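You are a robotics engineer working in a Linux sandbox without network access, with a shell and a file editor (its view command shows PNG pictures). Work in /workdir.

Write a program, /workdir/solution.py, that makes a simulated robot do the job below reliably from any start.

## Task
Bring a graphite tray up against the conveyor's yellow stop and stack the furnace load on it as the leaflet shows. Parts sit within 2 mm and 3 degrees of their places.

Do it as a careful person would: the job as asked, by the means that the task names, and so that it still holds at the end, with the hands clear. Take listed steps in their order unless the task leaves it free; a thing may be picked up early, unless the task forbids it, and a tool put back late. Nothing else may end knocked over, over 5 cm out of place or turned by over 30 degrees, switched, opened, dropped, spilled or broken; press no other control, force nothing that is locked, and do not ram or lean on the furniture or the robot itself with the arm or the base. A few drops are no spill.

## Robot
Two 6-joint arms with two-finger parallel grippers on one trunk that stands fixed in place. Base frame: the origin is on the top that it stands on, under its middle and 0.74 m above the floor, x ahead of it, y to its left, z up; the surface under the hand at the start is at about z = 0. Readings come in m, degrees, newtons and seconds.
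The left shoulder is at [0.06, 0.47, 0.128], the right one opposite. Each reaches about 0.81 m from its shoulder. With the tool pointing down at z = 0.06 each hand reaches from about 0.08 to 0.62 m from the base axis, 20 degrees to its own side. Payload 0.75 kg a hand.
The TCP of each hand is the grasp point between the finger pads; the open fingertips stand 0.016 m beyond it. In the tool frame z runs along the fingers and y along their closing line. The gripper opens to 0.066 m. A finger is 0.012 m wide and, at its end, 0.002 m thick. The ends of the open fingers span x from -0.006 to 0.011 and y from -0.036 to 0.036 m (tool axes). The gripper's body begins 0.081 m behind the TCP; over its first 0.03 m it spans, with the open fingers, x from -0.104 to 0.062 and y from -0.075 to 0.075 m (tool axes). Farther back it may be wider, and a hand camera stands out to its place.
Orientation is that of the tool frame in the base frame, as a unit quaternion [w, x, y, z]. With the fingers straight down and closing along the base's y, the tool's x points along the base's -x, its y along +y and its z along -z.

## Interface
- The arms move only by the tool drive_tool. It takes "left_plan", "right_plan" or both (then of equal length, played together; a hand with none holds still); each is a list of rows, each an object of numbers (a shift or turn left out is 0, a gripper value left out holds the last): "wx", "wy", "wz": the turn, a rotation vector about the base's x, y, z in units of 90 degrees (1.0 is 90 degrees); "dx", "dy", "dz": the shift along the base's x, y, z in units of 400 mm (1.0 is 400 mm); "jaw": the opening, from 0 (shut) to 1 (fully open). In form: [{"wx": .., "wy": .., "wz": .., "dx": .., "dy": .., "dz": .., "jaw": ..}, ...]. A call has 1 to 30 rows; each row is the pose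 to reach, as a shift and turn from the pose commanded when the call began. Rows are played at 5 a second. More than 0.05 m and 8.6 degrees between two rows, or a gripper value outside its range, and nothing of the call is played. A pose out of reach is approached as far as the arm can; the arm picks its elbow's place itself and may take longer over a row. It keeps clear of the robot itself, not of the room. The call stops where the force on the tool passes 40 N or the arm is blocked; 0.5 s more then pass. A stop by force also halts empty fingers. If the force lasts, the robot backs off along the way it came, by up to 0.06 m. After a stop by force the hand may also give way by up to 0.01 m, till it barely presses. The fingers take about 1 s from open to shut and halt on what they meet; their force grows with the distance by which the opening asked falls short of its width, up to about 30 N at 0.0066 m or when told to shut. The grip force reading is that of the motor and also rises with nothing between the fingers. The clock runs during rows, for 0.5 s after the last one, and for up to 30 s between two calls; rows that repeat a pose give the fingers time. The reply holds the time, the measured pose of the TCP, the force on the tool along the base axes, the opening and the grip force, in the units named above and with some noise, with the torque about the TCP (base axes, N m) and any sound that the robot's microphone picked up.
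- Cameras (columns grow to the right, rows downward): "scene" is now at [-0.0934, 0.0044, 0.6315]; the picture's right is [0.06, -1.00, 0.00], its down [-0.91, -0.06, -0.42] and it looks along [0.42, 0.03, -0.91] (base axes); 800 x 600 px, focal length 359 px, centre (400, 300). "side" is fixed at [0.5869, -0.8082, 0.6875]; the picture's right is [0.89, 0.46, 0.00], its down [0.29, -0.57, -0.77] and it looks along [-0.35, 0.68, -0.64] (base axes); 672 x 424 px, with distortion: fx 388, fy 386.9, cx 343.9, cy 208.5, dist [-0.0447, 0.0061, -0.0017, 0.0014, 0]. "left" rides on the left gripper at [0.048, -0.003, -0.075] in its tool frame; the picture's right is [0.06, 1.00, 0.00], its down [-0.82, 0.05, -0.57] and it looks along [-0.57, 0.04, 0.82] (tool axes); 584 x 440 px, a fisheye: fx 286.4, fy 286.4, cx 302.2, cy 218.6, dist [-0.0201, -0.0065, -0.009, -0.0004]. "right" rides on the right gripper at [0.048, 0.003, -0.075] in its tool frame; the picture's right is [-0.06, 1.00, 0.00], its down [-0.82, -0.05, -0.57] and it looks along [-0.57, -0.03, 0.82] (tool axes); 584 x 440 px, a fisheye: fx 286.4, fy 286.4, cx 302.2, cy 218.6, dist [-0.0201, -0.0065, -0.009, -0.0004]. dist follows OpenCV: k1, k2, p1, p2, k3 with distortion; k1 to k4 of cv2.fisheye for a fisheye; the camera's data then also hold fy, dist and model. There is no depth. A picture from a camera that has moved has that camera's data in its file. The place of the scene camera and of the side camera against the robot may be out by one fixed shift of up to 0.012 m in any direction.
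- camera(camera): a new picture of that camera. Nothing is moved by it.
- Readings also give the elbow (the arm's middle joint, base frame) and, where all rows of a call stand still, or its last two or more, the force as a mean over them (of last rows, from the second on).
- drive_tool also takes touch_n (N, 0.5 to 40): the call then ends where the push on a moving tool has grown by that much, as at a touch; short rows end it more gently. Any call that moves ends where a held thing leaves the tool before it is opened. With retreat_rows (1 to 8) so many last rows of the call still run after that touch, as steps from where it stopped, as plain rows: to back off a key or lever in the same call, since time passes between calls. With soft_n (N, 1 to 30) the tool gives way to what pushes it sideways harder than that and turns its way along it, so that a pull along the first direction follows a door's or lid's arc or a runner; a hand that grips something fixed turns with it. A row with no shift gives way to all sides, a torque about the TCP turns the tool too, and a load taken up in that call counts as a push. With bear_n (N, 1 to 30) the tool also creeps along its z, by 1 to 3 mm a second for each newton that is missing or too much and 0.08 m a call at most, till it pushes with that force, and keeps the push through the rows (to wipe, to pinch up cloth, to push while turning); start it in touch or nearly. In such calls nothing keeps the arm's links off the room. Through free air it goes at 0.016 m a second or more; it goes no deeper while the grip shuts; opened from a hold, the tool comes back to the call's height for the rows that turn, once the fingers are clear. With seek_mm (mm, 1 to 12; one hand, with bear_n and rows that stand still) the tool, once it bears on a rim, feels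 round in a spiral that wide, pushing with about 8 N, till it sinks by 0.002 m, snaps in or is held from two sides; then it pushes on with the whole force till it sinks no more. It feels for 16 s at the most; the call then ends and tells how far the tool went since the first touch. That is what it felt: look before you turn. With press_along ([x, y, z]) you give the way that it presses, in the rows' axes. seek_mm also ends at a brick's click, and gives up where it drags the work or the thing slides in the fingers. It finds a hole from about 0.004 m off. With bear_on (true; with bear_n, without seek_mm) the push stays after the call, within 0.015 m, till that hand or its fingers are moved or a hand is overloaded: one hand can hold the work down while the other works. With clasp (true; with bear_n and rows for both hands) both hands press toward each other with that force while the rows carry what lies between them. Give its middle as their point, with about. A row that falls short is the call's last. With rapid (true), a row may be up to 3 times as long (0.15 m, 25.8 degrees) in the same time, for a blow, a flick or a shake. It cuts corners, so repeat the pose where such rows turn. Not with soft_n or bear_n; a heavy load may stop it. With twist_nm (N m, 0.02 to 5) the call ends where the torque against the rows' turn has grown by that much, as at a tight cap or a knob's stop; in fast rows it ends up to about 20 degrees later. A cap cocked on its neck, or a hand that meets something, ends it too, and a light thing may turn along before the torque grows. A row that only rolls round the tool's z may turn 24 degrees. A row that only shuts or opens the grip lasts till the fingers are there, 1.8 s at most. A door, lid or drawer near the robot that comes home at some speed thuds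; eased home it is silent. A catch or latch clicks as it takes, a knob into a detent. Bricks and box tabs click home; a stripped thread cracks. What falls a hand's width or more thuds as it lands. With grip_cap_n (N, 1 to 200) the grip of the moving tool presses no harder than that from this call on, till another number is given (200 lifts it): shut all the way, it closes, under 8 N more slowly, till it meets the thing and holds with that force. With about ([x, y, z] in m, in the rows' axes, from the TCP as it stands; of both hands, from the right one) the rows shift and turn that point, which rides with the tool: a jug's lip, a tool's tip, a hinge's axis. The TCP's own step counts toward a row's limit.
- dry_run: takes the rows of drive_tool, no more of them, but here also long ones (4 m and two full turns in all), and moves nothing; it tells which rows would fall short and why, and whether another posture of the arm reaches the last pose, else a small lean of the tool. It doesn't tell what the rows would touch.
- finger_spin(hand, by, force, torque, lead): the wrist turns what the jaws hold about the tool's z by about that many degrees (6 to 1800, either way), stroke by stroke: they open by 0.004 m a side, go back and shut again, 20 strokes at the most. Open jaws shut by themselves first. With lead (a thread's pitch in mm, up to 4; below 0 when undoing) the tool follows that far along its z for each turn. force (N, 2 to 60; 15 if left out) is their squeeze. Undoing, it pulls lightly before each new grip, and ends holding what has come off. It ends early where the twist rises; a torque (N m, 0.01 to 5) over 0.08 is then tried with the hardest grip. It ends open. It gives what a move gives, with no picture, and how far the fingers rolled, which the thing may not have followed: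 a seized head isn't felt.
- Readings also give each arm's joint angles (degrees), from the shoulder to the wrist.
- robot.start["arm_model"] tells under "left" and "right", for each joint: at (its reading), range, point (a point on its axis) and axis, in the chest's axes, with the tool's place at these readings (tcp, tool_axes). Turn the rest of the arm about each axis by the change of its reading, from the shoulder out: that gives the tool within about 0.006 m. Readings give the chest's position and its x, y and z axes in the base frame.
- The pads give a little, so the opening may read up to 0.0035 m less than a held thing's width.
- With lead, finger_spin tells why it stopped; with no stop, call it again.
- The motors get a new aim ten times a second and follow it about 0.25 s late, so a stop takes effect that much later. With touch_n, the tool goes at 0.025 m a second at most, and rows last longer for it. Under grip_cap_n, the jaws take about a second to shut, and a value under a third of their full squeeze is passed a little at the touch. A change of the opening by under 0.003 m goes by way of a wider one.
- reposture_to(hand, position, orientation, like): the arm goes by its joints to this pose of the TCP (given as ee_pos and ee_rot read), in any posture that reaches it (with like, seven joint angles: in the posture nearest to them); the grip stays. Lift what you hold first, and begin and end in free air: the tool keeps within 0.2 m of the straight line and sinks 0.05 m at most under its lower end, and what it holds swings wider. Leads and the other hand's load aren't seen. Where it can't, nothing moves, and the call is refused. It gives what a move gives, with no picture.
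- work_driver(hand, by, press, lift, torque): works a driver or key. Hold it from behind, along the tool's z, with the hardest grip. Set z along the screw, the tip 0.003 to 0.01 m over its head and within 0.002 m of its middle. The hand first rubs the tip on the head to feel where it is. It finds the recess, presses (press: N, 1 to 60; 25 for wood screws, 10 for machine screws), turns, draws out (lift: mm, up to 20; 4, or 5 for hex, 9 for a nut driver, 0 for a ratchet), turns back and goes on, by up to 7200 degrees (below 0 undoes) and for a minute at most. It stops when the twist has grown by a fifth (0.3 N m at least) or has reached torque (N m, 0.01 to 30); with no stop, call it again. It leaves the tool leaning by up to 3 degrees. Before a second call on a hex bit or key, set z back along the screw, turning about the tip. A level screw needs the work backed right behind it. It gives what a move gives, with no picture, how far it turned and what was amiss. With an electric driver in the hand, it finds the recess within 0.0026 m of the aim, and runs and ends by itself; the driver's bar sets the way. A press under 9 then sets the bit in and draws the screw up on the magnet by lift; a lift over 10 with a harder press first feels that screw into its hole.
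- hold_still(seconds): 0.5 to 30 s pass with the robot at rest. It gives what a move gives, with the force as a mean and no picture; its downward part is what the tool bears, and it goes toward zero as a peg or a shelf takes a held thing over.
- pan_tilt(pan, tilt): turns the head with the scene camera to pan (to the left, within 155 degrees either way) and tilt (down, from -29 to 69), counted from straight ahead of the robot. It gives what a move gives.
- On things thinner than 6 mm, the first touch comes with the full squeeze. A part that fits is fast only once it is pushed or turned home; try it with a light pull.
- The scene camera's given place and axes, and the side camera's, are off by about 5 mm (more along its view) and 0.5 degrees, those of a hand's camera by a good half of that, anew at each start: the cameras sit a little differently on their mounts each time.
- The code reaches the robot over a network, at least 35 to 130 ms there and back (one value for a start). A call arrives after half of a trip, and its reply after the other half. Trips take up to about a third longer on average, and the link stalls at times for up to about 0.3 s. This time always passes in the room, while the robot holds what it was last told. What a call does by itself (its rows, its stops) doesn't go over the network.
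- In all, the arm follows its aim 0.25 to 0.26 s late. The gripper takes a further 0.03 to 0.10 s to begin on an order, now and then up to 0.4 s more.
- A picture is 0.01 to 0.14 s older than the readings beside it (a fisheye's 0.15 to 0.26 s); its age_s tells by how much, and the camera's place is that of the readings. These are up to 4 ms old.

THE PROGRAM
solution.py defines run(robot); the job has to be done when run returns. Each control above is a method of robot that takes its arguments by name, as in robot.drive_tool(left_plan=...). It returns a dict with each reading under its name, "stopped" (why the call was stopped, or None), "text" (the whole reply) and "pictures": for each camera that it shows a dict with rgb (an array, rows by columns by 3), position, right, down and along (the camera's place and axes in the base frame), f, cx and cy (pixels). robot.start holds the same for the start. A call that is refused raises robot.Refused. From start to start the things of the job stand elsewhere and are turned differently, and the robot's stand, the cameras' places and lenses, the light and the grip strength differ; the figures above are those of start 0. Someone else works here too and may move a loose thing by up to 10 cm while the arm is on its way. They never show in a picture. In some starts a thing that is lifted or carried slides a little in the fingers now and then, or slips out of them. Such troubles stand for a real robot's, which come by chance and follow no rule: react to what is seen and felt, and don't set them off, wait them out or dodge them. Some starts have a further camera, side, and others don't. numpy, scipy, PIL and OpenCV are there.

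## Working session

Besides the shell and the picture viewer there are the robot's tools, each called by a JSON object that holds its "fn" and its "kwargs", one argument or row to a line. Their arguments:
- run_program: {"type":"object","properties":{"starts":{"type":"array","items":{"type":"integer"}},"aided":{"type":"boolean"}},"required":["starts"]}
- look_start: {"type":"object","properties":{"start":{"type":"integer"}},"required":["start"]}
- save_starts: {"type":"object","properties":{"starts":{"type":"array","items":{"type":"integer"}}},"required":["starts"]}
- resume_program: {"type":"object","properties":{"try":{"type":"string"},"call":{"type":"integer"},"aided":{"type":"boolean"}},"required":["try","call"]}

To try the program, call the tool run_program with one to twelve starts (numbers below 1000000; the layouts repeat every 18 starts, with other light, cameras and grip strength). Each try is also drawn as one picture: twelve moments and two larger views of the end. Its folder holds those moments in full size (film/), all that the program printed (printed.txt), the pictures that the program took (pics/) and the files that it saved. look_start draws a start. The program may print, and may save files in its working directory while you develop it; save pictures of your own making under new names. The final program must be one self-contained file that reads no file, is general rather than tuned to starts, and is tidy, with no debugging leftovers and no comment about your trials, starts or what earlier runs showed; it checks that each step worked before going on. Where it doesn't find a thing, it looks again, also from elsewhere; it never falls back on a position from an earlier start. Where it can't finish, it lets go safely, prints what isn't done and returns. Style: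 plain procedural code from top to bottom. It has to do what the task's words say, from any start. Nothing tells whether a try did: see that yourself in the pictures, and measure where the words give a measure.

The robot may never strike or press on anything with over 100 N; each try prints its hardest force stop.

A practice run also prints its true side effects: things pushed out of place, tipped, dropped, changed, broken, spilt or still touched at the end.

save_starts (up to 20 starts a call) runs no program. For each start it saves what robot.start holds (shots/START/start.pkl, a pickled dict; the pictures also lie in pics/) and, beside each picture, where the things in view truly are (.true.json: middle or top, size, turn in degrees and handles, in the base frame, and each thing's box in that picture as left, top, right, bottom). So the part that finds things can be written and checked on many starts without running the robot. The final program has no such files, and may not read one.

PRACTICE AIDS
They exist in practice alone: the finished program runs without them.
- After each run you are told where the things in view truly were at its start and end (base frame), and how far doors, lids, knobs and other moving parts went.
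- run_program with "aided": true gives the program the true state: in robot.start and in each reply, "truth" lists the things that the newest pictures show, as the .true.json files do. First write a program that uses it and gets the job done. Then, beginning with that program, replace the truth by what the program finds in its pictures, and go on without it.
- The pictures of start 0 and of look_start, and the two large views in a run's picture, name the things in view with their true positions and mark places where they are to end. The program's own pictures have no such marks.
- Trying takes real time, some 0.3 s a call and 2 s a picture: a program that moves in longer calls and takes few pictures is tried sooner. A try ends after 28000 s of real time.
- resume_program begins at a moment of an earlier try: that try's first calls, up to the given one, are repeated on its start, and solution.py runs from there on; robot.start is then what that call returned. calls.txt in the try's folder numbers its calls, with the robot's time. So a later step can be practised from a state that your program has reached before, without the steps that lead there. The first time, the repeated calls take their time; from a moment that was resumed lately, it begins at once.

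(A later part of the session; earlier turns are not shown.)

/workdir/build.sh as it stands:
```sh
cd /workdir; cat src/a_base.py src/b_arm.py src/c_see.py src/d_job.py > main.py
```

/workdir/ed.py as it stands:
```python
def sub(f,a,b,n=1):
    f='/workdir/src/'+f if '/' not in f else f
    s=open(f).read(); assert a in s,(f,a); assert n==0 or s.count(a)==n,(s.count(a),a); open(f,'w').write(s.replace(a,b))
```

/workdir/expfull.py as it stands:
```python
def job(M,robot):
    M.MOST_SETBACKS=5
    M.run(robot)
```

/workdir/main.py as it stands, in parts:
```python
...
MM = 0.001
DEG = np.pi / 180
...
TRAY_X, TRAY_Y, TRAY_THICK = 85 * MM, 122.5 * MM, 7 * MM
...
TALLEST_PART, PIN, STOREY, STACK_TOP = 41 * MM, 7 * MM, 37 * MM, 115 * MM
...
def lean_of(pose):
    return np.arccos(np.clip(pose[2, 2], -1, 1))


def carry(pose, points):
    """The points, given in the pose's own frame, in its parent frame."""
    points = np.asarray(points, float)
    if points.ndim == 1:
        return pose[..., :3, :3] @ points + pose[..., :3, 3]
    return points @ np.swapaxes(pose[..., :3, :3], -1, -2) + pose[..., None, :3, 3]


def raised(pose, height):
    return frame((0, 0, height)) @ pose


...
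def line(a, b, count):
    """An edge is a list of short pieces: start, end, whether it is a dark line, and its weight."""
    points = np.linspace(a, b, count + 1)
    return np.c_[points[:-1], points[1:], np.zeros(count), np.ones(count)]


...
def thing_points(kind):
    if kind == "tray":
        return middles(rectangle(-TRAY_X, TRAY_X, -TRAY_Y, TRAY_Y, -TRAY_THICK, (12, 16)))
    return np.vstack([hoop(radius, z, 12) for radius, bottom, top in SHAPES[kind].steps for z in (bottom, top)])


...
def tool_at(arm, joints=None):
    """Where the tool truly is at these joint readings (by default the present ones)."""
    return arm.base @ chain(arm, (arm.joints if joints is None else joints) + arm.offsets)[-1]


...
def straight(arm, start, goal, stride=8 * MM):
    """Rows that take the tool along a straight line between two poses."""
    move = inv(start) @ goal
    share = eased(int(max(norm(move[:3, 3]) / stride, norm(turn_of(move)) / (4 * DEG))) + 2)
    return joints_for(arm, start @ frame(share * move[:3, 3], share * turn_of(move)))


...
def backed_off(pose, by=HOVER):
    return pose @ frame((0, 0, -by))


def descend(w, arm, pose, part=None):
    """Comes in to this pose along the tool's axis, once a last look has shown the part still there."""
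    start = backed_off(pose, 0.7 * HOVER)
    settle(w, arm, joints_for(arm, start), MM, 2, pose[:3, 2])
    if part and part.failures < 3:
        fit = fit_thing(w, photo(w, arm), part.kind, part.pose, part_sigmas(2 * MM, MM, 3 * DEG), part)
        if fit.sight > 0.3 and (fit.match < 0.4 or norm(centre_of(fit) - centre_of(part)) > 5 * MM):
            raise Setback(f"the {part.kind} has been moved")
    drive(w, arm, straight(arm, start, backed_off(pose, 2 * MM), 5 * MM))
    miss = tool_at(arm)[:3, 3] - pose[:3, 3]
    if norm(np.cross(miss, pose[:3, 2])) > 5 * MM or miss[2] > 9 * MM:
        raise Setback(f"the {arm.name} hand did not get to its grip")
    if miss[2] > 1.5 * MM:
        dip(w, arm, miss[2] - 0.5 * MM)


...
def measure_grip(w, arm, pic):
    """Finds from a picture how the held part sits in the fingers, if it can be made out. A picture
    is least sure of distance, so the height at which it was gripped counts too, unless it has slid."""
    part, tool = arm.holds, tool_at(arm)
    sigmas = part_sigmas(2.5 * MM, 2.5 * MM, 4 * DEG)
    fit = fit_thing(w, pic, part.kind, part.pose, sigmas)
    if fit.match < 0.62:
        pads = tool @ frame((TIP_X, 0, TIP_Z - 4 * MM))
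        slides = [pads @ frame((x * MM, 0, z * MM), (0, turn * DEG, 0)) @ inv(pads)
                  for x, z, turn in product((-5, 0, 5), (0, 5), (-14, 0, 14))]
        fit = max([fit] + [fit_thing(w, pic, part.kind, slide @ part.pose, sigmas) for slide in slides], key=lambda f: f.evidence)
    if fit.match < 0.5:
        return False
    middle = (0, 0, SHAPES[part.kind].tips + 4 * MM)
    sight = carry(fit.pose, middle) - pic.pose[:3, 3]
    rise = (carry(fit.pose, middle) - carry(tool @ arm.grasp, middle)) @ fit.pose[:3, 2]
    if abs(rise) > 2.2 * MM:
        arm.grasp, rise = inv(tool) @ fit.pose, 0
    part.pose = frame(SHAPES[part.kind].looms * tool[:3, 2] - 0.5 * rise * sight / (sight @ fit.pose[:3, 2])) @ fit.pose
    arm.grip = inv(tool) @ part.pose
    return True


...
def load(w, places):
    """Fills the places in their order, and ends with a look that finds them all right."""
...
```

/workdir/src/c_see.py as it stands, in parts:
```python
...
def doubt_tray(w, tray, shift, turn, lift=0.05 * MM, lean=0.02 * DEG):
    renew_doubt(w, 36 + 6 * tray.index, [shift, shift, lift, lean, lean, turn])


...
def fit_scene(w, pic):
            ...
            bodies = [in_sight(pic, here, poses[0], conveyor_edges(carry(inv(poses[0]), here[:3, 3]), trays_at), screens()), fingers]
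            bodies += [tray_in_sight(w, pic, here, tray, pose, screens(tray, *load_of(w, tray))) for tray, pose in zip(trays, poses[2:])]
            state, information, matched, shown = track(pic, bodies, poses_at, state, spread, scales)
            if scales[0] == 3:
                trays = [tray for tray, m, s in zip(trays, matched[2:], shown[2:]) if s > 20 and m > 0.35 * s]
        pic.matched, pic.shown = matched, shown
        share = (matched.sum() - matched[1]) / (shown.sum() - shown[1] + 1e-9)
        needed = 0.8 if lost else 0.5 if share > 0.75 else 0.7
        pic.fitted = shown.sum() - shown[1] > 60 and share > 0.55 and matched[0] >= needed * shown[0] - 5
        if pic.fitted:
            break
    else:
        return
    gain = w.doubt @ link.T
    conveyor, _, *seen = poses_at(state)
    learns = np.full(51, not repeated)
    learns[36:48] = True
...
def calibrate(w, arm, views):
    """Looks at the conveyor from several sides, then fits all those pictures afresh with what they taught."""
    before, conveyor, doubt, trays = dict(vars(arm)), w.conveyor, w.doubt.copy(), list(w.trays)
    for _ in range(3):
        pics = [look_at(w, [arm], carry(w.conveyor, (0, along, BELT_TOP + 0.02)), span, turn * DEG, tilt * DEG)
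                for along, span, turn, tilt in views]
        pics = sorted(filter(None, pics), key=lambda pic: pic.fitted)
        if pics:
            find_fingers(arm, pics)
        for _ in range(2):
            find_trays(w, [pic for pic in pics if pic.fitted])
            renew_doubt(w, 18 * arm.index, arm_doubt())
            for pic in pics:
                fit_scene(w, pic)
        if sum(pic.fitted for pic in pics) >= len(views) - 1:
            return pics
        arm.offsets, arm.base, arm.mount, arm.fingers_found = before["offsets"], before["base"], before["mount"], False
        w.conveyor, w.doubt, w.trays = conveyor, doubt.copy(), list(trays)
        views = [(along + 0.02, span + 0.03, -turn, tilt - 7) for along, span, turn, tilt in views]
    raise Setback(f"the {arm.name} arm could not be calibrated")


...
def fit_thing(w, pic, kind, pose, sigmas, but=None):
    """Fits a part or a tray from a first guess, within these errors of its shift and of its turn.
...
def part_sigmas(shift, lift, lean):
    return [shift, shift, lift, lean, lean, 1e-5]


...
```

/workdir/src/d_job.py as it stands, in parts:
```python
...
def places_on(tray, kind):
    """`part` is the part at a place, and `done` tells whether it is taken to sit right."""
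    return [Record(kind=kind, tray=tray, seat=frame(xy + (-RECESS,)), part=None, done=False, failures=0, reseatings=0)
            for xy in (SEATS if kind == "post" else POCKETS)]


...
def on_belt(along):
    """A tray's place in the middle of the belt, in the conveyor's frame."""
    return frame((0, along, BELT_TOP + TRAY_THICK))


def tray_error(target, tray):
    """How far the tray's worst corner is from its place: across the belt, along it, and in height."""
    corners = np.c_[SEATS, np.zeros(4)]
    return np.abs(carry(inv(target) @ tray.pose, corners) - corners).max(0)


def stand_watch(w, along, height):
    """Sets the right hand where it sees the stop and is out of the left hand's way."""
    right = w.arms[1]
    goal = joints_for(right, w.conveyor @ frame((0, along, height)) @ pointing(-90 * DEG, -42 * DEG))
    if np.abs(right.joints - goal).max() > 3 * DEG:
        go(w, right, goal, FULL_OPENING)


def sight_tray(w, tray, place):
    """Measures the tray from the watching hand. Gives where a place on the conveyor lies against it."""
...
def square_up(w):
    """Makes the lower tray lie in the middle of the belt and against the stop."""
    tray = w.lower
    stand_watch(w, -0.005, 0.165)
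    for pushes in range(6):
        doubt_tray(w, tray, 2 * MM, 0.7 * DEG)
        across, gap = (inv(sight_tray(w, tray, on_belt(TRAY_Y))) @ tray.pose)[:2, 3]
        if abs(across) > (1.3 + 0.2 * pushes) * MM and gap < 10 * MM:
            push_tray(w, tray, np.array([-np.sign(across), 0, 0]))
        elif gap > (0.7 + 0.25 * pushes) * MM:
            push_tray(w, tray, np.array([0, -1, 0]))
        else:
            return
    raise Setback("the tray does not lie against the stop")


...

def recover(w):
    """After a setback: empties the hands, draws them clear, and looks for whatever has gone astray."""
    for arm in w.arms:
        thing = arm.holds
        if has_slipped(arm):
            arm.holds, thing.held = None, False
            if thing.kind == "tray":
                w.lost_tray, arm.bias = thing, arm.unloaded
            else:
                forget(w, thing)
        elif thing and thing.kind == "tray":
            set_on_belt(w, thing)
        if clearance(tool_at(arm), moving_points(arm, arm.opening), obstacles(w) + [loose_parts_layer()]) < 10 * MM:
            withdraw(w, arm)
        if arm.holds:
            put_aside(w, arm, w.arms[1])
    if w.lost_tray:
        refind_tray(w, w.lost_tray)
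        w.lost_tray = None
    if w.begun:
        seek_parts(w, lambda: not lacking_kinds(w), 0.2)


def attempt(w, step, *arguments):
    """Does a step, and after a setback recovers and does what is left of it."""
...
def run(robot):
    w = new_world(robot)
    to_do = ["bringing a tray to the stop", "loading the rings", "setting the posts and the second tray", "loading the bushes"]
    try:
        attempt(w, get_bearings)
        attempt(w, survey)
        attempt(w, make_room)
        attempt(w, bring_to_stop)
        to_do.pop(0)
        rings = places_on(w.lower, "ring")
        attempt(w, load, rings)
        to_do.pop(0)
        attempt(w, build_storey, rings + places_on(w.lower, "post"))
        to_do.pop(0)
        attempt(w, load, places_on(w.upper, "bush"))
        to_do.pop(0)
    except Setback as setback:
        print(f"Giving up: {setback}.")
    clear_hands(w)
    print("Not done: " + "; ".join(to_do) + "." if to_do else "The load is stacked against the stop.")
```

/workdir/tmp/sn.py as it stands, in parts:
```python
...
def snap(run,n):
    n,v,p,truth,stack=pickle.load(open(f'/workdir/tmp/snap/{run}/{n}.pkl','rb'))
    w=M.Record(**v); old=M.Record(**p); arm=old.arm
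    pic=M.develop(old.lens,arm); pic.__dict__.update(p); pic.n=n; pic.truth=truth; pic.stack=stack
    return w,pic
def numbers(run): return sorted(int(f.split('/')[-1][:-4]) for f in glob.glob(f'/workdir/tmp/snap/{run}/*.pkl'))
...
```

```bash
cd /workdir; cp main.py tmp/main_old.py; cat > tmp/e7.py <<'EOF'
import sys; sys.path.insert(0,'/workdir')
from ed import sub
sub('d_job.py','''    sigmas = part_sigmas(2.5 * MM, 2.5 * MM, 4 * DEG)
    fit = fit_thing(w, pic, part.kind, part.pose, sigmas)
    if fit.match < 0.62:
''','''    sigmas, corners = part_sigmas(2.5 * MM, 2.5 * MM, 4 * DEG), thing_points(part.kind)
    fits = [fit_thing(w, pic, part.kind, part.pose, np.multiply(share, sigmas)) for share in (0.3, 1)]
    if max(fit.match for fit in fits) < 0.66:
''')
sub('d_job.py','''        fit = max([fit] + [fit_thing(w, pic, part.kind, slide @ part.pose, sigmas) for slide in slides], key=lambda f: f.evidence)
    if fit.match < 0.5:
''','''        fits += [fit_thing(w, pic, part.kind, slide @ part.pose, sigmas) for slide in slides]
    fit = max(fits, key=lambda f: f.match - 0.015 / MM * norm(carry(f.pose, corners) - carry(part.pose, corners), axis=1).mean())
    if fit.match < 0.45:
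''')
sub('d_job.py','''straight(arm, start, backed_off(pose, 2 * MM), 5 * MM))''','''straight(arm, start, raised(pose, 1.5 * MM), 5 * MM))''')
sub('c_see.py','''matched[0] >= needed * shown[0] - 5''','''matched[0] >= needed * shown[0] - 10''')
sub('c_see.py','''        if sum(pic.fitted for pic in pics) >= len(views) - 1:''','''        if sum(pic.fitted and pic.matched[1] > 0.57 * pic.shown[1] for pic in pics) >= len(views) - 1:''')
EOF
python3 tmp/e7.py; sh build.sh; cat > tmp/t_ih2.py <<'EOF'
from sn import *
import main_old as O,collections
D=collections.defaultdict(list)
for run in sys.argv[1:]:
    st={}
    for n in numbers(run):
        n_,v,p,truth,stack=pickle.load(open(f'/workdir/tmp/snap/{run}/{n}.pkl','rb'))
        arm=p['arm']
        if not arm.holds or arm.holds.kind=='tray' or arm.righting: continue
        w,pic=snap(run,n); arm=pic.arm; part=arm.holds; tool=M.tool_at(arm)
        if stack[0]=='pick': st={m:(arm.grip,arm.grasp) for m in (O,M)}; k=0
        k+=1; line=[]
        for m in (O,M):
            arm.grip,arm.grasp=st[m]; before=arm.grip; part.pose=tool@arm.grip; ok=m.measure_grip(w,arm,pic); st[m]=arm.grip,arm.grasp
            d=(inv(before)@arm.grip); e=np.r_[norm(d[:2,3])*1000,d[2,3]*1000,np.degrees(M.lean_of(d)),not ok]
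            D[part.kind,min(k,3),m is M].append(e); line.append(arm.grip)
        if norm(line[0][:3,3]-line[1][:3,3])>1.5*MM: print(run[9:],n,stack[0],part.kind,*[f"{g[:3,3]*1000} {np.degrees(g[0,2]):.0f}" for g in line])
for k in sorted(D): v=np.array(D[k]); print(k,len(v),np.sqrt((v**2).mean(0)),abs(v).max(0))
EOF
PYTHONPATH=$PYTHONPATH:/workdir/tmp python3 tmp/t_ih2.py 016_start37 016_start39 016_start40 016_start41 016_start43 015_start36
```

```text
37 199 seat ring [ 0.56  0.16 20.67] -5 [-0.12  0.15 22.  ] -4
37 206 seat ring [ 0.52  0.09 20.74] -5 [-0.18  0.16 22.12] -5
37 397 pick bush [ 3.11  0.01 22.66] -3 [ 2.63  0.12 25.  ] -7
37 399 seat bush [ 3.    0.29 22.68] -3 [ 2.7   0.56 24.68] -6
37 420 pick bush [ 0.84  0.26 28.72] -15 [ 3.19  0.05 26.62] -19
37 464 seat bush [ 3.1   0.16 24.06] -4 [ 2.5   0.12 25.48] -4
37 484 seat bush [ 3.81 -0.04 23.92] -4 [ 3.15 -0.06 25.75] -5
37 490 seat bush [ 3.82 -0.18 24.01] -4 [ 2.9  -0.02 25.69] -4
39 330 seat post [-0.   -0.23 36.5 ] -2 [ 0.85 -0.28 33.37] 1
39 336 seat post [-1.75 -1.49 36.65] 1 [ 0.25 -0.37 33.62] 1
39 506 pick bush [ 2.89 -0.15 22.3 ] 4 [ 3.74 -0.22 26.69] -9
40 467 seat bush [ 3.45  0.29 23.11] -4 [ 2.85  0.31 24.74] -5
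40 528 pick bush [ 3.3  -0.57 29.71] -16 [ 5.31 -0.36 27.9 ] -19
40 548 pick bush [ 2.61 -0.41 28.34] -11 [ 4.64 -0.41 25.67] -14
40 550 seat bush [ 4.1  -0.39 27.09] -14 [ 4.8  -0.29 25.63] -14
40 558 seat bush [ 2.33 -0.9  28.08] -10 [ 4.22 -0.5  25.8 ] -12
40 572 pick bush [ 5.48 -0.81 30.31] -15 [ 7.28 -0.17 28.99] -19
41 339 seat post [-0.87 -0.77 38.02] 1 [ 1.71  0.02 34.9 ] 0
41 497 seat bush [ 1.47  0.25 24.43] 1 [ 0.78  0.26 26.05] 1
43 130 seat ring [ 1.1  -0.04 24.93] -15 [-0.94 -0.35 27.62] -12
43 280 pick post [ 8.31 -0.19 37.01] -26 [ 8.92 -0.1  34.74] -24
43 282 seat post [ 7.87 -0.2  36.52] -24 [ 8.82 -0.11 34.68] -24
43 287 seat post [ 6.47 -0.28 37.34] -23 [ 7.52 -0.17 35.42] -23
43 397 pick bush [ 1.78 -0.6  33.29] -12 [ 7.19 -0.37 27.79] -23
43 417 seat bush [ 9.47 -0.27 22.77] -23 [ 9.09 -0.39 25.36] -26
43 421 seat bush [ 9.48 -0.16 23.03] -24 [ 8.95 -0.27 25.39] -25
43 458 pick bush [ 1.78 -0.48 29.07] -11 [ 3.84 -0.03 27.29] -14
36 461 pick bush [ 2.2  -0.64 23.78] -3 [ 1.54 -0.64 25.27] -3
36 485 seat bush [ 2.39 -0.07 24.11] -3 [ 1.7  -0.16 25.7 ] -3
('bush', 1, False) 40 [1.75 1.34 3.65 0.  ] [ 7.59  4.23 14.21  0.  ]
('bush', 1, True) 40 [0.66 0.65 1.43 0.  ] [1.25 1.79 3.74 0.  ]
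('bush', 2, False) 40 [1.64 1.54 3.51 0.  ] [ 6.9   4.62 13.85  0.  ]
('bush', 2, True) 40 [0.57 0.86 1.42 0.  ] [1.46 2.37 3.89 0.  ]
('bush', 3, False) 43 [0.59 0.48 1.69 0.  ] [2.02 1.69 5.65 0.  ]
('bush', 3, True) 43 [0.45 0.48 1.38 0.  ] [1.06 1.69 3.76 0.  ]
('post', 1, False) 30 [0.7  0.78 0.98 0.  ] [1.64 2.87 2.47 0.  ]
('post', 1, True) 30 [0.63 0.52 0.78 0.  ] [1.45 1.07 1.67 0.  ]
('post', 2, False) 30 [0.26 0.85 1.05 0.  ] [0.71 3.02 2.49 0.  ]
('post', 2, True) 30 [0.22 0.68 0.71 0.  ] [0.49 3.3  1.56 0.  ]
('post', 3, False) 21 [1.06 0.56 1.54 0.  ] [3.3  2.17 3.27 0.  ]
('post', 3, True) 21 [0.55 0.26 0.9  0.  ] [1.5  0.68 2.43 0.  ]
('ring', 1, False) 37 [1.36 1.05 0.68 0.  ] [4.35 2.53 1.34 0.  ]
('ring', 1, True) 37 [1.34 0.99 0.63 0.  ] [4.35 2.18 1.27 0.  ]
('ring', 2, False) 37 [0.21 0.28 0.49 0.  ] [0.69 1.39 0.87 0.  ]
('ring', 2, True) 37 [0.21 0.39 0.46 0.  ] [0.94 2.19 0.94 0.  ]
('ring', 3, False) 30 [0.59 0.35 0.86 0.  ] [2.58 1.19 2.7  0.  ]
('ring', 3, True) 30 [0.8  0.56 0.82 0.  ] [3.09 2.57 2.63 0.  ]
```

```bash
cd /workdir; for s in 015_start36 016_start37 016_start38 016_start39 016_start40 016_start41 016_start43; do echo $s; grep -E "LOWERED tray|TRAY SET" runs/$s/log.txt | cut -c1-140; grep -A3 SQUARE_UP runs/$s/log.txt | grep SIGHT | tail -1 | cut -c1-70; done; grep -E "SIGHT|PUSH" runs/016_start38/log.txt | cut -c1-160
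```

```text
015_start36
[70 163s] LOWERED tray [-0.37  1.36 -0.54] lean [ 0.71 -0.5 ] tool 1 F [-3.5, 6.3, 0.6]
[75 168s] TRAY SET [ -0.91 130.19  53.07] [0.16 0.25 0.15] ([299, 38, 60], 0, -90.0)
[382 757s] LOWERED tray [0.09 0.13 1.55] lean [0.53 0.01] tool 1 F [-0.8, 0.5, 0.8]
[388 762s] TRAY SET [ -0.31 123.65  90.4 ] [ 0.31  0.21 -0.05] ([299, 30, 98], 0, -90.0)
[363 716s] SIGHT [-0.21  0.39 -0.22] [ 0.09  0.27 -0.18] tool [339.41 
016_start37
[75 173s] LOWERED tray [-0.59  1.36 -0.56] lean [ 0.98 -0.45] tool 1 F [-4.2, 6.4, 3.1]
[80 178s] TRAY SET [ -1.2  129.91  52.78] [ 0.02  0.07 -0.15] ([299, 37, 60], 0, -90.0)
[379 773s] LOWERED tray [-0.48  0.91  0.79] lean [ 0.27 -0.13] tool 1 F [-3.6, 6.0, 2.9]
[385 779s] TRAY SET [ -1.76 123.61  90.81] [ 0.36  0.02 -0.25] ([298, 30, 98], 0, -90.0)
[358 725s] SIGHT [-1.22 -0.31 -0.2 ] [ 0.03  0.07 -0.04] tool [339.4  
016_start38
[55 137s] LOWERED tray [-0.95  0.19 -0.42] lean [ 1.42 -0.6 ] tool 1 F [-4.5, 9.0, 3.0]
[60 143s] TRAY SET [ -1.44 128.74  52.61] [-0.12  0.32  0.3 ] ([298, 36, 60], 0, -90.0)
016_start39
[59 144s] LOWERED tray [-0.69 -1.03 -0.74] lean [ 0.17 -0.36] tool 1 F [-2.2, 4.5, 1.3]
[64 148s] TRAY SET [ -1.22 128.32  52.51] [-0.21  0.21 -0.37] ([299, 35, 60], 0, -90.0)
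[399 817s] LOWERED tray [-0.65  0.8   0.44] lean [-0.11 -0.41] tool 1 F [-4.0, 8.3, 0.2]
[405 822s] TRAY SET [ -1.43 123.76  89.82] [-0.04  0.1  -0.43] ([298, 30, 98], 0, -90.0)
[378 768s] SIGHT [-1.28  0.52 -0.12] [-0.05  0.18 -0.24] tool [340.17 
016_start40
[56 135s] LOWERED tray [ 0.07 -0.78 -0.62] lean [ 0.54 -0.6 ] tool 2 F [-3.0, 5.2, -2.6]
[61 140s] TRAY SET [ -0.57 128.08  52.65] [-0.1   0.07  0.01] ([300, 85, 60], 0, -90.0)
[415 866s] LOWERED tray [-0.62  0.16  0.88] lean [ 0.4  -0.38] tool 1 F [-4.7, 7.1, 3.0]
[421 872s] TRAY SET [ -0.47 123.55  90.6 ] [ 0.27  0.03 -0.27] ([299, 80, 98], 0, -90.0)
016_start41
[82 193s] LOWERED tray [-0.55  1.08 -0.51] lean [-0.07 -0.81] tool 1 F [-2.7, 6.4, 3.1]
[87 198s] TRAY SET [ -0.73 129.56  52.71] [-0.03  0.17  0.25] ([299, -13, 60], 0, -90.0)
[397 810s] LOWERED tray [ 1.51  0.42 -1.01] lean [ 0.37 -0.27] tool 2 F [3.1, -5.5, 6.6]
[404 822s] LOWERED tray [ 0.04  0.48 -0.13] lean [ 0.23 -0.35] tool 2 F [-5.1, 10.2, -4.0]
[410 828s] TRAY SET [ -0.18 122.99  90.97] [ 0.36 -0.01  0.  ] ([300, -21, 98], 0, -90.0)
[376 761s] SIGHT [-0.42  0.26 -0.01] [ 0.02  0.03 -0.27] tool [340.82 
016_start43
[59 142s] LOWERED tray [ 0.28  0.83 -0.72] lean [ 0.88 -0.19] tool 1 F [-2.8, 6.1, 2.5]
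[64 147s] TRAY SET [ -0.05 129.39  52.75] [0.05 0.03 0.11] ([300, 37, 60], 0, -90.0)
[381 788s] LOWERED tray [-0.09  0.5   6.34] lean [-0.44 -0.09] tool 1 F [-4.1, 9.8, 5.4]
[387 794s] TRAY SET [  0.34 123.08  90.97] [ 0.25  0.17 -0.15] ([300, 29, 98], 0, -90.0)
[349 713s] SIGHT [0.65 0.13 0.04] [ 0.02  0.06 -0.11] tool [339.97 469
[63 151s] SIGHT [-1.39  6.87 -0.39] [-0.08  0.32  0.28] tool [338.99 470.8  221.4 ] F [4.3, 0.1, 2.1] ([298, 36, 60], 0, -90.0)
[63 151s] PUSH [1. 0. 0.]
[70 167s] SIGHT [-1.51  6.88 -0.41] [-0.1   0.32  0.3 ] tool [277.99  30.4   74.8 ] F [-2.5, 5.5, -0.5] ([298, 36, 60], 0, -90.0)
[72 169s] SIGHT [-1.38  6.8  -0.42] [-0.1   0.32  0.26] tool [277.81  28.48  75.03] F [-3.5, 5.8, 0.0] ([298, 36, 60], 0, -90.0)
[74 171s] SIGHT [-1.28  6.77 -0.43] [-0.1   0.32  0.22] tool [277.81  28.17  74.95] F [-3.9, 5.8, -0.3] ([298, 36, 60], 0, -90.0)
[76 173s] SIGHT [-1.2   6.75 -0.44] [-0.1   0.32  0.17] tool [277.8   28.07  74.84] F [-2.2, 1.4, 0.8] ([298, 36, 60], 0, -90.0)
[78 174s] SIGHT [-1.11  6.75 -0.45] [-0.1   0.32  0.15] tool [277.91  28.07  74.75] F [-2.9, 3.9, 0.2] ([299, 36, 60], 0, -90.0)
[80 176s] SIGHT [ 0.86  6.66 -0.47] [-0.1   0.32  0.28] tool [280.12  27.46  75.34] F [-3.0, 6.0, -0.1] ([301, 36, 60], 0, -90.0)
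[83 181s] SIGHT [ 1.08  6.62 -0.51] [-0.11  0.32  0.33] tool [257.47  26.51 116.28] F [0.7, -1.1, -3.6] ([301, 36, 60], 0, -90.0)
[83 181s] PUSH [ 0 -1  0]
[89 194s] SIGHT [ 1.01  6.72 -0.49] [-0.1   0.33  0.36] tool [296.93  75.96  76.15] F [-3.0, 4.7, 0.0] ([301, 36, 60], 0, -90.0)
[91 196s] SIGHT [ 1.35  1.49 -0.49] [-0.1   0.33  0.29] tool [298.94  70.17  74.57] F [-4.1, 7.2, 0.4] ([301, 31, 60], 0, -90.0)
[93 198s] SIGHT [ 1.8   0.21 -0.49] [-0.1   0.33 -0.01] tool [299.73  68.99  73.65] F [-2.7, 7.5, -0.5] ([302, 29, 60], 0, -90.0)
[95 200s] SIGHT [ 1.8   0.21 -0.49] [-0.09  0.33 -0.01] tool [300.18  68.87  72.52] F [-4.3, 10.1, -0.1] ([302, 29, 60], 0, -90.0)
[97 202s] SIGHT [ 1.79  0.21 -0.5 ] [-0.09  0.33 -0.02] tool [300.27  68.87  72.52] F [-4.4, 12.0, 1.8] ([302, 29, 60], 0, -90.0)
[99 204s] SIGHT [ 1.78  0.23 -0.5 ] [-0.09  0.33 -0.01] tool [301.5   68.76  71.98] F [-6.8, 16.9, 2.3] ([302, 29, 60], 0, -90.0)
[102 209s] SIGHT [ 1.8   0.22 -0.5 ] [-0.09  0.33 -0.02] tool [303.43  90.72 114.96] F [1.2, -0.9, -3.7] ([302, 29, 60], 0, -90.0)
[102 209s] PUSH [-1.  0.  0.]
[108 224s] SIGHT [ 1.93  0.22 -0.51] [-0.09  0.33 -0.13] tool [311.7   25.31  72.38] F [8.2, -10.4, 0.1] ([302, 29, 60], 0, -90.0)
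[110 226s] SIGHT [ 1.98  0.21 -0.52] [-0.09  0.33 -0.17] tool [311.69  25.7   72.47] F [8.0, -10.2, -0.2] ([302, 29, 60], 0, -90.0)
[112 228s] SIGHT [ 1.46  0.21 -0.53] [-0.09  0.33 -0.2 ] tool [311.09  26.48  72.47] F [9.2, -8.9, -0.7] ([301, 29, 60], 0, -90.0)
[114 229s] SIGHT [ 1.02  0.18 -0.52] [-0.09  0.33 -0.18] tool [310.49  27.17  72.67] F [9.0, -8.6, -0.8] ([301, 29, 60], 0, -90.0)
[116 231s] SIGHT [ 0.98  0.17 -0.52] [-0.09  0.33 -0.2 ] tool [310.39  27.07  72.97] F [8.3, -9.0, 0.5] ([300, 29, 60], 0, -90.0)
[118 233s] SIGHT [ 0.34  0.22 -0.52] [-0.09  0.33 -0.18] tool [309.99  27.65  71.77] F [6.3, -7.5, -0.8] ([300, 29, 60], 0, -90.0)
[121 238s] SIGHT [ 0.07  0.22 -0.57] [-0.1   0.34 -0.01] tool [333.39  27.87 123.63] F [-7.7, 9.2, -2.8] ([300, 29, 60], 0, -90.0)
```

```bash
cd /workdir; cat > tmp/e8.py <<'EOF'
import sys; sys.path.insert(0,'/workdir')
from ed import sub
sub('d_job.py','(1.3 + 0.2 * pushes) * MM','(1 + 0.15 * pushes) * MM')
sub('d_job.py','''def recover(w):''','''def stack_stands(w):
    """A last look: whether the upper tray still lies level above the place at the stop."""
    stand_watch(w, -0.065, 0.155)
    doubt_tray(w, w.upper, 2 * MM, 0.7 * DEG, MM, 0.5 * DEG)
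    return (tray_error(sight_tray(w, w.upper, raised(on_belt(TRAY_Y), STOREY)), w.upper) < (4 * MM, 3 * MM, 3 * MM)).all()


def recover(w):''')
sub('d_job.py','''"setting the posts and the second tray", "loading the bushes"]''','''"setting the posts and the second tray",
             "loading the bushes", "leaving the stack against the stop"]''')
sub('d_job.py','''        attempt(w, load, places_on(w.upper, "bush"))
        to_do.pop(0)
''','''        attempt(w, load, places_on(w.upper, "bush"))
        to_do.pop(0)
        if attempt(w, stack_stands):
            to_do.pop(0)
''')
EOF
python3 tmp/e8.py; sed -i 's/MOST_SETBACKS=5/MOST_SETBACKS=9/' expfull.py; sh mk.sh expfull.py; python3 -c "import main"
```

```text
(no output)
```

{"fn": "run_program", "kwargs": {
  "starts": [38,42,44,45,46,47,48,49],
  "aided": true
}}

```text
start 38: the program ran to its end; ended at 1298 s after 602 calls; force stops 0; side effects: none; picture: runs/017_start38/film.png
truly, at the start (base frame, m): pocketed graphite tray middle [0.3, 0.115, 0.06], turned -89.0 degrees; pocketed graphite tray middle [0.3, 0.398, 0.06], turned -91.0 degrees; thick iron ring middle [0.164, -0.165, 0.007], turned -174.0 degrees; flanged iron bush middle [0.571, -0.225, 0.011], turned -143.0 degrees; thick iron ring middle [0.127, -0.242, 0.007], turned -179.0 degrees; flanged iron bush middle [0.292, -0.408, 0.011], turned 163.0 degrees; thick iron ring middle [0.26, -0.287, 0.007], turned -168.0 degrees; flanged iron bush middle [0.521, -0.304, 0.011], turned 30.0 degrees; thick iron ring middle [0.387, -0.189, 0.007], turned -68.0 degrees; flanged iron bush middle [0.349, -0.49, 0.011], turned -112.0 degrees; thick iron ring middle [0.295, -0.159, 0.007], turned -37.0 degrees; flanged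 iron bush middle [0.548, -0.125, 0.011], turned -28.0 degrees; thick iron ring middle [0.466, -0.341, 0.007], turned 75.0 degrees; flanged iron bush middle [0.094, -0.145, 0.011], turned 109.0 degrees; ceramic post middle [0.245, -0.129, 0.02], turned -69.0 degrees; ceramic post middle [0.392, -0.138, 0.02], turned 55.0 degrees
truly, at the end (base frame, m): pocketed graphite tray middle [0.3, 0.029, 0.06], turned -90.0 degrees; pocketed graphite tray middle [0.299, 0.029, 0.098], turned -90.0 degrees; thick iron ring middle [0.348, -0.028, 0.057], turned 164.0 degrees; flanged iron bush middle [0.347, -0.027, 0.099], turned -104.0 degrees; thick iron ring middle [0.349, 0.088, 0.057], turned 166.0 degrees; flanged iron bush middle [0.252, 0.087, 0.099], turned -145.0 degrees; thick iron ring middle [0.348, 0.029, 0.057], turned -160.0 degrees; flanged iron bush middle [0.347, 0.029, 0.099], turned 70.0 degrees; thick iron ring middle [0.252, 0.029, 0.057], turned -31.0 degrees; flanged iron bush middle [0.251, 0.03, 0.099], turned -42.0 degrees; thick iron ring middle [0.252, -0.029, 0.057], turned -66.0 degrees; flanged iron bush middle [0.25, -0.028, 0.099], turned -71.0 degrees; flanged iron bush middle [0.348, 0.086, 0.099], turned 131.0 degrees; ceramic post middle [0.233, -0.075, 0.07], turned -98.0 degrees; ceramic post middle [0.234, 0.133, 0.07], turned 45.0 degrees; ceramic post middle [0.365, 0.134, 0.07], turned 28.0 degrees
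[602 1298s] travel right [ 339.8 -470.   220. ] q [ -1. -94.  96.   1.  90.  -4.] miss [-0.21 -0.79  0.19  0.16  0.04 -0.03]
The load is stacked against the stop.

start 42: the program ran to its end; ended at 1109 s after 518 calls; force stops 0; side effects: none; picture: runs/017_start42/film.png
truly, at the start (base frame, m): pocketed graphite tray middle [0.3, 0.165, 0.06], turned -89.0 degrees; pocketed graphite tray middle [0.3, 0.448, 0.06], turned -91.0 degrees; thick iron ring middle [0.164, -0.14, 0.007], turned 0.0 degrees; flanged iron bush middle [0.113, -0.024, 0.011], turned -4.0 degrees; thick iron ring middle [0.257, -0.268, 0.007], turned 164.0 degrees; flanged iron bush middle [0.361, -0.222, 0.011], turned 177.0 degrees; thick iron ring middle [0.115, -0.191, 0.007], turned -107.0 degrees; flanged iron bush middle [0.33, -0.275, 0.011], turned 175.0 degrees; thick iron ring middle [0.161, -0.063, 0.007], turned 177.0 degrees; flanged iron bush middle [0.045, -0.112, 0.011], turned -19.0 degrees; thick iron ring middle [0.329, -0.087, 0.007], turned -149.0 degrees; flanged iron bush middle [0.388, -0.128, 0.011], turned 84.0 degrees; thick iron ring middle [0.359, -0.398, 0.007], turned 113.0 degrees; flanged iron bush middle [0.495, -0.123, 0.011], turned 45.0 degrees; ceramic post middle [0.069, -0.204, 0.02], turned 75.0 degrees; ceramic post middle [0.046, -0.298, 0.02], turned -39.0 degrees
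truly, at the end (base frame, m): pocketed graphite tray middle [0.3, 0.079, 0.06], turned -90.0 degrees; pocketed graphite tray middle [0.3, 0.08, 0.098], turned -90.0 degrees; thick iron ring middle [0.252, 0.137, 0.057], turned 31.0 degrees; flanged iron bush middle [0.347, 0.138, 0.099], turned -25.0 degrees; thick iron ring middle [0.348, 0.079, 0.057], turned -180.0 degrees; flanged iron bush middle [0.347, 0.021, 0.099], turned -161.0 degrees; thick iron ring middle [0.347, 0.02, 0.057], turned -106.0 degrees; flanged iron bush middle [0.251, 0.079, 0.099], turned -148.0 degrees; thick iron ring middle [0.348, 0.137, 0.057], turned 131.0 degrees; flanged iron bush middle [0.251, 0.139, 0.099], turned -10.0 degrees; thick iron ring middle [0.252, 0.022, 0.057], turned -171.0 degrees; flanged iron bush middle [0.348, 0.079, 0.099], turned 98.0 degrees; thick iron ring middle [0.253, 0.08, 0.057], turned 167.0 degrees; flanged iron bush middle [0.251, 0.021, 0.099], turned 53.0 degrees; ceramic post middle [0.366, 0.184, 0.07], turned 120.0 degrees; ceramic post middle [0.234, 0.184, 0.07], turned -149.0 degrees
[518 1109s] travel right [ 339.8 -470.   220. ] q [  0. -95.  97.  -1.  89.  -4.] miss [ 0.16 -0.58  0.1   0.05 -0.1  -0.04]
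The load is stacked against the stop.

start 44: the program ran to its end; ended at 1414 s after 639 calls; force stops 0; side effects: none; picture: runs/017_start44/film.png
truly, at the start (base frame, m): pocketed graphite tray middle [0.3, 0.115, 0.06], turned -89.0 degrees; pocketed graphite tray middle [0.3, 0.398, 0.06], turned -91.0 degrees; thick iron ring middle [0.075, -0.13, 0.007], turned -125.0 degrees; flanged iron bush middle [0.567, -0.284, 0.011], turned 148.0 degrees; thick iron ring middle [0.159, -0.261, 0.007], turned 2.0 degrees; flanged iron bush middle [0.596, -0.219, 0.011], turned -123.0 degrees; thick iron ring middle [0.065, -0.256, 0.007], turned -102.0 degrees; flanged iron bush middle [0.468, -0.322, 0.011], turned 17.0 degrees; thick iron ring middle [0.279, -0.152, 0.007], turned 43.0 degrees; flanged iron bush middle [0.354, -0.172, 0.011], turned -53.0 degrees; thick iron ring middle [0.315, -0.255, 0.007], turned 65.0 degrees; flanged iron bush middle [0.231, -0.242, 0.011], turned 113.0 degrees; thick iron ring middle [0.315, -0.35, 0.007], turned 13.0 degrees; flanged iron bush middle [0.213, -0.431, 0.011], turned 96.0 degrees; ceramic post middle [0.186, -0.171, 0.02], turned -133.0 degrees; ceramic post middle [0.573, -0.165, 0.02], turned 59.0 degrees
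truly, at the end (base frame, m): pocketed graphite tray middle [0.3, 0.029, 0.06], turned -90.0 degrees; pocketed graphite tray middle [0.299, 0.031, 0.098], turned -90.0 degrees; thick iron ring middle [0.348, 0.086, 0.057], turned -97.0 degrees; flanged iron bush middle [0.251, 0.089, 0.099], turned -158.0 degrees; thick iron ring middle [0.252, -0.028, 0.057], turned 11.0 degrees; flanged iron bush middle [0.251, -0.027, 0.099], turned -86.0 degrees; thick iron ring middle [0.252, 0.088, 0.057], turned -126.0 degrees; flanged iron bush middle [0.347, 0.03, 0.099], turned 60.0 degrees; thick iron ring middle [0.347, -0.029, 0.057], turned 5.0 degrees; flanged iron bush middle [0.348, 0.088, 0.099], turned -39.0 degrees; thick iron ring middle [0.347, 0.029, 0.057], turned 74.0 degrees; flanged iron bush middle [0.346, -0.027, 0.099], turned 121.0 degrees; thick iron ring middle [0.252, 0.029, 0.057], turned 51.0 degrees; flanged iron bush middle [0.251, 0.031, 0.099], turned 146.0 degrees; ceramic post middle [0.366, 0.134, 0.07], turned -80.0 degrees; ceramic post middle [0.233, -0.074, 0.07], turned 126.0 degrees
[639 1414s] travel right [ 340. -470.  220.] q [ -0. -94.  96.   1.  87.  -3.] miss [-0.   -0.4  -0.33  0.09  0.25 -0.11]
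The load is stacked against the stop.

start 45: the program ran to its end; ended at 1043 s after 507 calls; force stops 0; side effects: none; picture: runs/017_start45/film.png
truly, at the start (base frame, m): pocketed graphite tray middle [0.3, 0.115, 0.06], turned -89.0 degrees; pocketed graphite tray middle [0.3, 0.398, 0.06], turned -91.0 degrees; thick iron ring middle [0.183, -0.169, 0.007], turned -61.0 degrees; flanged iron bush middle [0.482, -0.263, 0.011], turned 53.0 degrees; thick iron ring middle [0.218, -0.26, 0.007], turned -54.0 degrees; flanged iron bush middle [0.172, 0.052, 0.011], turned 2.0 degrees; thick iron ring middle [0.128, -0.274, 0.007], turned -75.0 degrees; flanged iron bush middle [0.125, -0.089, 0.011], turned 154.0 degrees; thick iron ring middle [0.326, -0.164, 0.007], turned -3.0 degrees; flanged iron bush middle [0.507, -0.119, 0.011], turned -123.0 degrees; thick iron ring middle [0.326, -0.226, 0.007], turned -143.0 degrees; flanged iron bush middle [0.302, -0.435, 0.011], turned 177.0 degrees; thick iron ring middle [0.412, -0.292, 0.007], turned -156.0 degrees; flanged iron bush middle [0.022, -0.329, 0.011], turned -140.0 degrees; ceramic post middle [0.172, -0.371, 0.02], turned 124.0 degrees; ceramic post middle [0.451, -0.431, 0.02], turned 116.0 degrees
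truly, at the end (base frame, m): pocketed graphite tray middle [0.299, 0.03, 0.06], turned -90.0 degrees; pocketed graphite tray middle [0.3, 0.029, 0.098], turned -90.0 degrees; thick iron ring middle [0.252, 0.029, 0.057], turned -53.0 degrees; flanged iron bush middle [0.347, 0.028, 0.099], turned 85.0 degrees; thick iron ring middle [0.347, -0.03, 0.057], turned -47.0 degrees; flanged iron bush middle [0.251, 0.087, 0.099], turned -66.0 degrees; thick iron ring middle [0.252, -0.029, 0.057], turned -82.0 degrees; flanged iron bush middle [0.346, 0.088, 0.099], turned -166.0 degrees; thick iron ring middle [0.348, 0.086, 0.057], turned 13.0 degrees; flanged iron bush middle [0.251, -0.029, 0.099], turned -100.0 degrees; thick iron ring middle [0.252, 0.088, 0.057], turned -127.0 degrees; flanged iron bush middle [0.252, 0.028, 0.099], turned -114.0 degrees; flanged iron bush middle [0.346, -0.031, 0.099], turned 167.0 degrees; ceramic post middle [0.234, -0.074, 0.07], turned 140.0 degrees; ceramic post middle [0.365, -0.075, 0.07], turned -167.0 degrees; ceramic post middle [0.365, 0.133, 0.07], turned -42.0 degrees
[507 1043s] travel right [ 339.8 -470.   220. ] q [ -0. -94.  96.  -1.  90.  -2.] miss [-0.4  -0.56 -0.06  0.14  0.19 -0.17]
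The load is stacked against the stop.

start 46: the program ran to its end; ended at 1268 s after 592 calls; force stops 0; side effects: none; picture: runs/017_start46/film.png
truly, at the start (base frame, m): pocketed graphite tray middle [0.3, 0.165, 0.06], turned -89.0 degrees; pocketed graphite tray middle [0.3, 0.448, 0.06], turned -91.0 degrees; thick iron ring middle [0.13, -0.06, 0.007], turned 109.0 degrees; flanged iron bush middle [0.559, -0.374, 0.011], turned -97.0 degrees; thick iron ring middle [0.021, -0.111, 0.007], turned -164.0 degrees; flanged iron bush middle [0.398, -0.43, 0.011], turned -85.0 degrees; thick iron ring middle [0.267, -0.411, 0.007], turned -74.0 degrees; flanged iron bush middle [0.424, -0.363, 0.011], turned -84.0 degrees; thick iron ring middle [0.225, -0.093, 0.007], turned -16.0 degrees; flanged iron bush middle [0.449, -0.29, 0.011], turned -57.0 degrees; thick iron ring middle [0.28, -0.172, 0.007], turned -102.0 degrees; flanged iron bush middle [0.325, -0.113, 0.011], turned 105.0 degrees; thick iron ring middle [0.346, -0.325, 0.007], turned -107.0 degrees; flanged iron bush middle [0.332, -0.39, 0.011], turned 14.0 degrees; ceramic post middle [0.397, -0.167, 0.02], turned -159.0 degrees; ceramic post middle [0.195, -0.16, 0.02], turned 110.0 degrees
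truly, at the end (base frame, m): pocketed graphite tray middle [0.3, 0.079, 0.06], turned -90.0 degrees; pocketed graphite tray middle [0.299, 0.081, 0.098], turned -90.0 degrees; thick iron ring middle [0.348, 0.138, 0.057], turned 147.0 degrees; flanged iron bush middle [0.348, 0.082, 0.099], turned -51.0 degrees; thick iron ring middle [0.252, 0.022, 0.057], turned 172.0 degrees; flanged iron bush middle [0.25, 0.079, 0.099], turned -17.0 degrees; thick iron ring middle [0.349, 0.08, 0.057], turned -29.0 degrees; flanged iron bush middle [0.25, 0.14, 0.099], turned 3.0 degrees; thick iron ring middle [0.347, 0.022, 0.057], turned -46.0 degrees; flanged iron bush middle [0.251, 0.023, 0.099], turned -4.0 degrees; thick iron ring middle [0.251, 0.08, 0.057], turned -80.0 degrees; flanged iron bush middle [0.348, 0.024, 0.099], turned 120.0 degrees; thick iron ring middle [0.252, 0.138, 0.057], turned -61.0 degrees; flanged iron bush middle [0.346, 0.14, 0.099], turned 112.0 degrees; ceramic post middle [0.366, -0.024, 0.07], turned -136.0 degrees; ceramic post middle [0.365, 0.184, 0.07], turned 140.0 degrees
[592 1268s] travel right [ 340.  -470.1  220. ] q [ -1. -94.  97.   1.  89.  -3.] miss [-0.16 -0.68 -0.14  0.02 -0.05  0.08]
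The load is stacked against the stop.

start 47: the program ran to its end; ended at 1187 s after 561 calls; force stops 0; side effects: none; picture: runs/017_start47/film.png
truly, at the start (base frame, m): pocketed graphite tray middle [0.3, 0.115, 0.06], turned -89.0 degrees; pocketed graphite tray middle [0.3, 0.398, 0.06], turned -91.0 degrees; thick iron ring middle [0.064, -0.066, 0.007], turned -73.0 degrees; flanged iron bush middle [0.116, 0.093, 0.011], turned -33.0 degrees; thick iron ring middle [0.177, -0.242, 0.007], turned 112.0 degrees; flanged iron bush middle [0.441, -0.377, 0.011], turned 94.0 degrees; thick iron ring middle [0.068, -0.329, 0.007], turned -116.0 degrees; flanged iron bush middle [0.249, -0.316, 0.011], turned -99.0 degrees; thick iron ring middle [0.139, -0.067, 0.007], turned 33.0 degrees; flanged iron bush middle [0.426, -0.037, 0.011], turned 111.0 degrees; thick iron ring middle [0.396, -0.26, 0.007], turned -155.0 degrees; flanged iron bush middle [0.322, -0.324, 0.011], turned -79.0 degrees; thick iron ring middle [0.187, -0.379, 0.007], turned -2.0 degrees; flanged iron bush middle [0.6, -0.331, 0.011], turned -100.0 degrees; ceramic post middle [0.303, -0.479, 0.02], turned -36.0 degrees; ceramic post middle [0.39, -0.381, 0.02], turned -16.0 degrees
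truly, at the end (base frame, m): pocketed graphite tray middle [0.299, 0.029, 0.06], turned -90.0 degrees; pocketed graphite tray middle [0.299, 0.028, 0.098], turned -90.0 degrees; thick iron ring middle [0.251, -0.029, 0.057], turned -5.0 degrees; flanged iron bush middle [0.347, 0.087, 0.099], turned -12.0 degrees; thick iron ring middle [0.252, 0.086, 0.057], turned 119.0 degrees; flanged iron bush middle [0.251, 0.027, 0.099], turned 77.0 degrees; thick iron ring middle [0.347, -0.028, 0.057], turned -143.0 degrees; flanged iron bush middle [0.251, -0.03, 0.099], turned -77.0 degrees; thick iron ring middle [0.348, 0.086, 0.057], turned 56.0 degrees; flanged iron bush middle [0.346, -0.031, 0.099], turned 177.0 degrees; thick iron ring middle [0.348, 0.029, 0.057], turned -138.0 degrees; flanged iron bush middle [0.347, 0.028, 0.099], turned -48.0 degrees; thick iron ring middle [0.252, 0.03, 0.057], turned 36.0 degrees; flanged iron bush middle [0.251, 0.087, 0.099], turned -40.0 degrees; ceramic post middle [0.364, -0.075, 0.07], turned 33.0 degrees; ceramic post middle [0.233, 0.133, 0.07], turned 44.0 degrees
[561 1187s] travel right [ 340.  -469.9  220. ] q [ -2. -94.  96.   3.  89.  -1.] miss [ 0.43 -0.42 -0.21  0.18  0.68  0.61]
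The load is stacked against the stop.

start 48: the program ran to its end; ended at 1072 s after 523 calls; force stops 0; side effects: none; picture: runs/017_start48/film.png
truly, at the start (base frame, m): pocketed graphite tray middle [0.3, 0.115, 0.06], turned -89.0 degrees; pocketed graphite tray middle [0.3, 0.398, 0.06], turned -91.0 degrees; thick iron ring middle [0.073, -0.224, 0.007], turned -72.0 degrees; flanged iron bush middle [0.158, -0.038, 0.011], turned -174.0 degrees; thick iron ring middle [0.197, -0.315, 0.007], turned -3.0 degrees; flanged iron bush middle [0.361, -0.176, 0.011], turned 70.0 degrees; thick iron ring middle [0.24, -0.396, 0.007], turned -81.0 degrees; flanged iron bush middle [0.554, -0.16, 0.011], turned 36.0 degrees; thick iron ring middle [0.195, -0.154, 0.007], turned -49.0 degrees; flanged iron bush middle [0.135, -0.319, 0.011], turned -31.0 degrees; thick iron ring middle [0.213, -0.254, 0.007], turned 144.0 degrees; flanged iron bush middle [0.339, -0.303, 0.011], turned -83.0 degrees; thick iron ring middle [0.283, -0.296, 0.007], turned 158.0 degrees; flanged iron bush middle [0.36, -0.357, 0.011], turned -47.0 degrees; ceramic post middle [0.492, -0.324, 0.02], turned 153.0 degrees; ceramic post middle [0.489, -0.094, 0.02], turned 55.0 degrees
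truly, at the end (base frame, m): pocketed graphite tray middle [0.299, 0.029, 0.06], turned -90.0 degrees; pocketed graphite tray middle [0.299, 0.03, 0.098], turned -90.0 degrees; thick iron ring middle [0.346, 0.088, 0.057], turned -105.0 degrees; flanged iron bush middle [0.345, 0.089, 0.099], turned 132.0 degrees; thick iron ring middle [0.252, 0.088, 0.057], turned 21.0 degrees; flanged iron bush middle [0.25, 0.03, 0.099], turned 93.0 degrees; thick iron ring middle [0.251, 0.03, 0.057], turned -30.0 degrees; flanged iron bush middle [0.346, 0.03, 0.099], turned 63.0 degrees; thick iron ring middle [0.348, 0.03, 0.057], turned -45.0 degrees; flanged iron bush middle [0.347, -0.028, 0.099], turned -32.0 degrees; thick iron ring middle [0.251, -0.029, 0.057], turned 150.0 degrees; flanged iron bush middle [0.251, 0.088, 0.099], turned -44.0 degrees; thick iron ring middle [0.348, -0.029, 0.057], turned -178.0 degrees; flanged iron bush middle [0.251, -0.029, 0.099], turned 5.0 degrees; ceramic post middle [0.364, 0.134, 0.07], turned -156.0 degrees; ceramic post middle [0.233, -0.074, 0.07], turned 77.0 degrees
[523 1072s] travel right [ 340.1 -470.2  220. ] q [ -0. -95.  97.   1.  87.  -2.] miss [-0.21 -0.42 -0.09  0.04  0.16 -0.08]
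The load is stacked against the stop.

start 49: the program ran to its end; ended at 1283 s after 620 calls; force stops 0; side effects: none; picture: runs/017_start49/film.png
truly, at the start (base frame, m): pocketed graphite tray middle [0.3, 0.115, 0.06], turned -89.0 degrees; pocketed graphite tray middle [0.3, 0.398, 0.06], turned -91.0 degrees; thick iron ring middle [0.098, 0.011, 0.007], turned 66.0 degrees; flanged iron bush middle [0.182, -0.166, 0.011], turned 0.0 degrees; thick iron ring middle [0.158, -0.308, 0.007], turned 51.0 degrees; flanged iron bush middle [0.302, -0.438, 0.011], turned 173.0 degrees; thick iron ring middle [0.236, -0.226, 0.007], turned -15.0 degrees; flanged iron bush middle [0.344, -0.493, 0.011], turned 47.0 degrees; thick iron ring middle [0.398, -0.24, 0.007], turned 49.0 degrees; flanged iron bush middle [0.422, 0.1, 0.011], turned -72.0 degrees; thick iron ring middle [0.239, -0.283, 0.007], turned -175.0 degrees; flanged iron bush middle [0.129, -0.23, 0.011], turned 64.0 degrees; thick iron ring middle [0.399, -0.3, 0.007], turned 150.0 degrees; flanged iron bush middle [0.213, -0.482, 0.011], turned -157.0 degrees; ceramic post middle [0.433, -0.492, 0.02], turned 47.0 degrees; ceramic post middle [0.522, -0.384, 0.02], turned -4.0 degrees
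truly, at the end (base frame, m): pocketed graphite tray middle [0.299, 0.03, 0.06], turned -90.0 degrees; pocketed graphite tray middle [0.299, 0.029, 0.098], turned -90.0 degrees; thick iron ring middle [0.346, 0.087, 0.057], turned 28.0 degrees; flanged iron bush middle [0.251, 0.029, 0.099], turned -6.0 degrees; flanged iron bush middle [0.251, -0.03, 0.099], turned -140.0 degrees; flanged iron bush middle [0.347, 0.028, 0.099], turned 99.0 degrees; thick iron ring middle [0.252, -0.03, 0.057], turned 72.0 degrees; flanged iron bush middle [0.345, 0.088, 0.099], turned -124.0 degrees; thick iron ring middle [0.347, -0.03, 0.057], turned -162.0 degrees; flanged iron bush middle [0.251, 0.087, 0.099], turned 65.0 degrees; thick iron ring middle [0.251, 0.028, 0.057], turned -164.0 degrees; flanged iron bush middle [0.347, -0.029, 0.099], turned -104.0 degrees; ceramic post middle [0.364, 0.134, 0.07], turned 168.0 degrees; ceramic post middle [0.233, 0.133, 0.07], turned 55.0 degrees; ceramic post middle [0.234, -0.074, 0.07], turned 29.0 degrees; ceramic post middle [0.365, -0.074, 0.07], turned 105.0 degrees
[620 1283s] travel right [ 340.  -470.1  220. ] q [  1. -94.  97.  -3.  88.   3.] miss [ 0.03 -0.67  0.14  0.08  0.1   0.08]
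The load is stacked against the stop.
```

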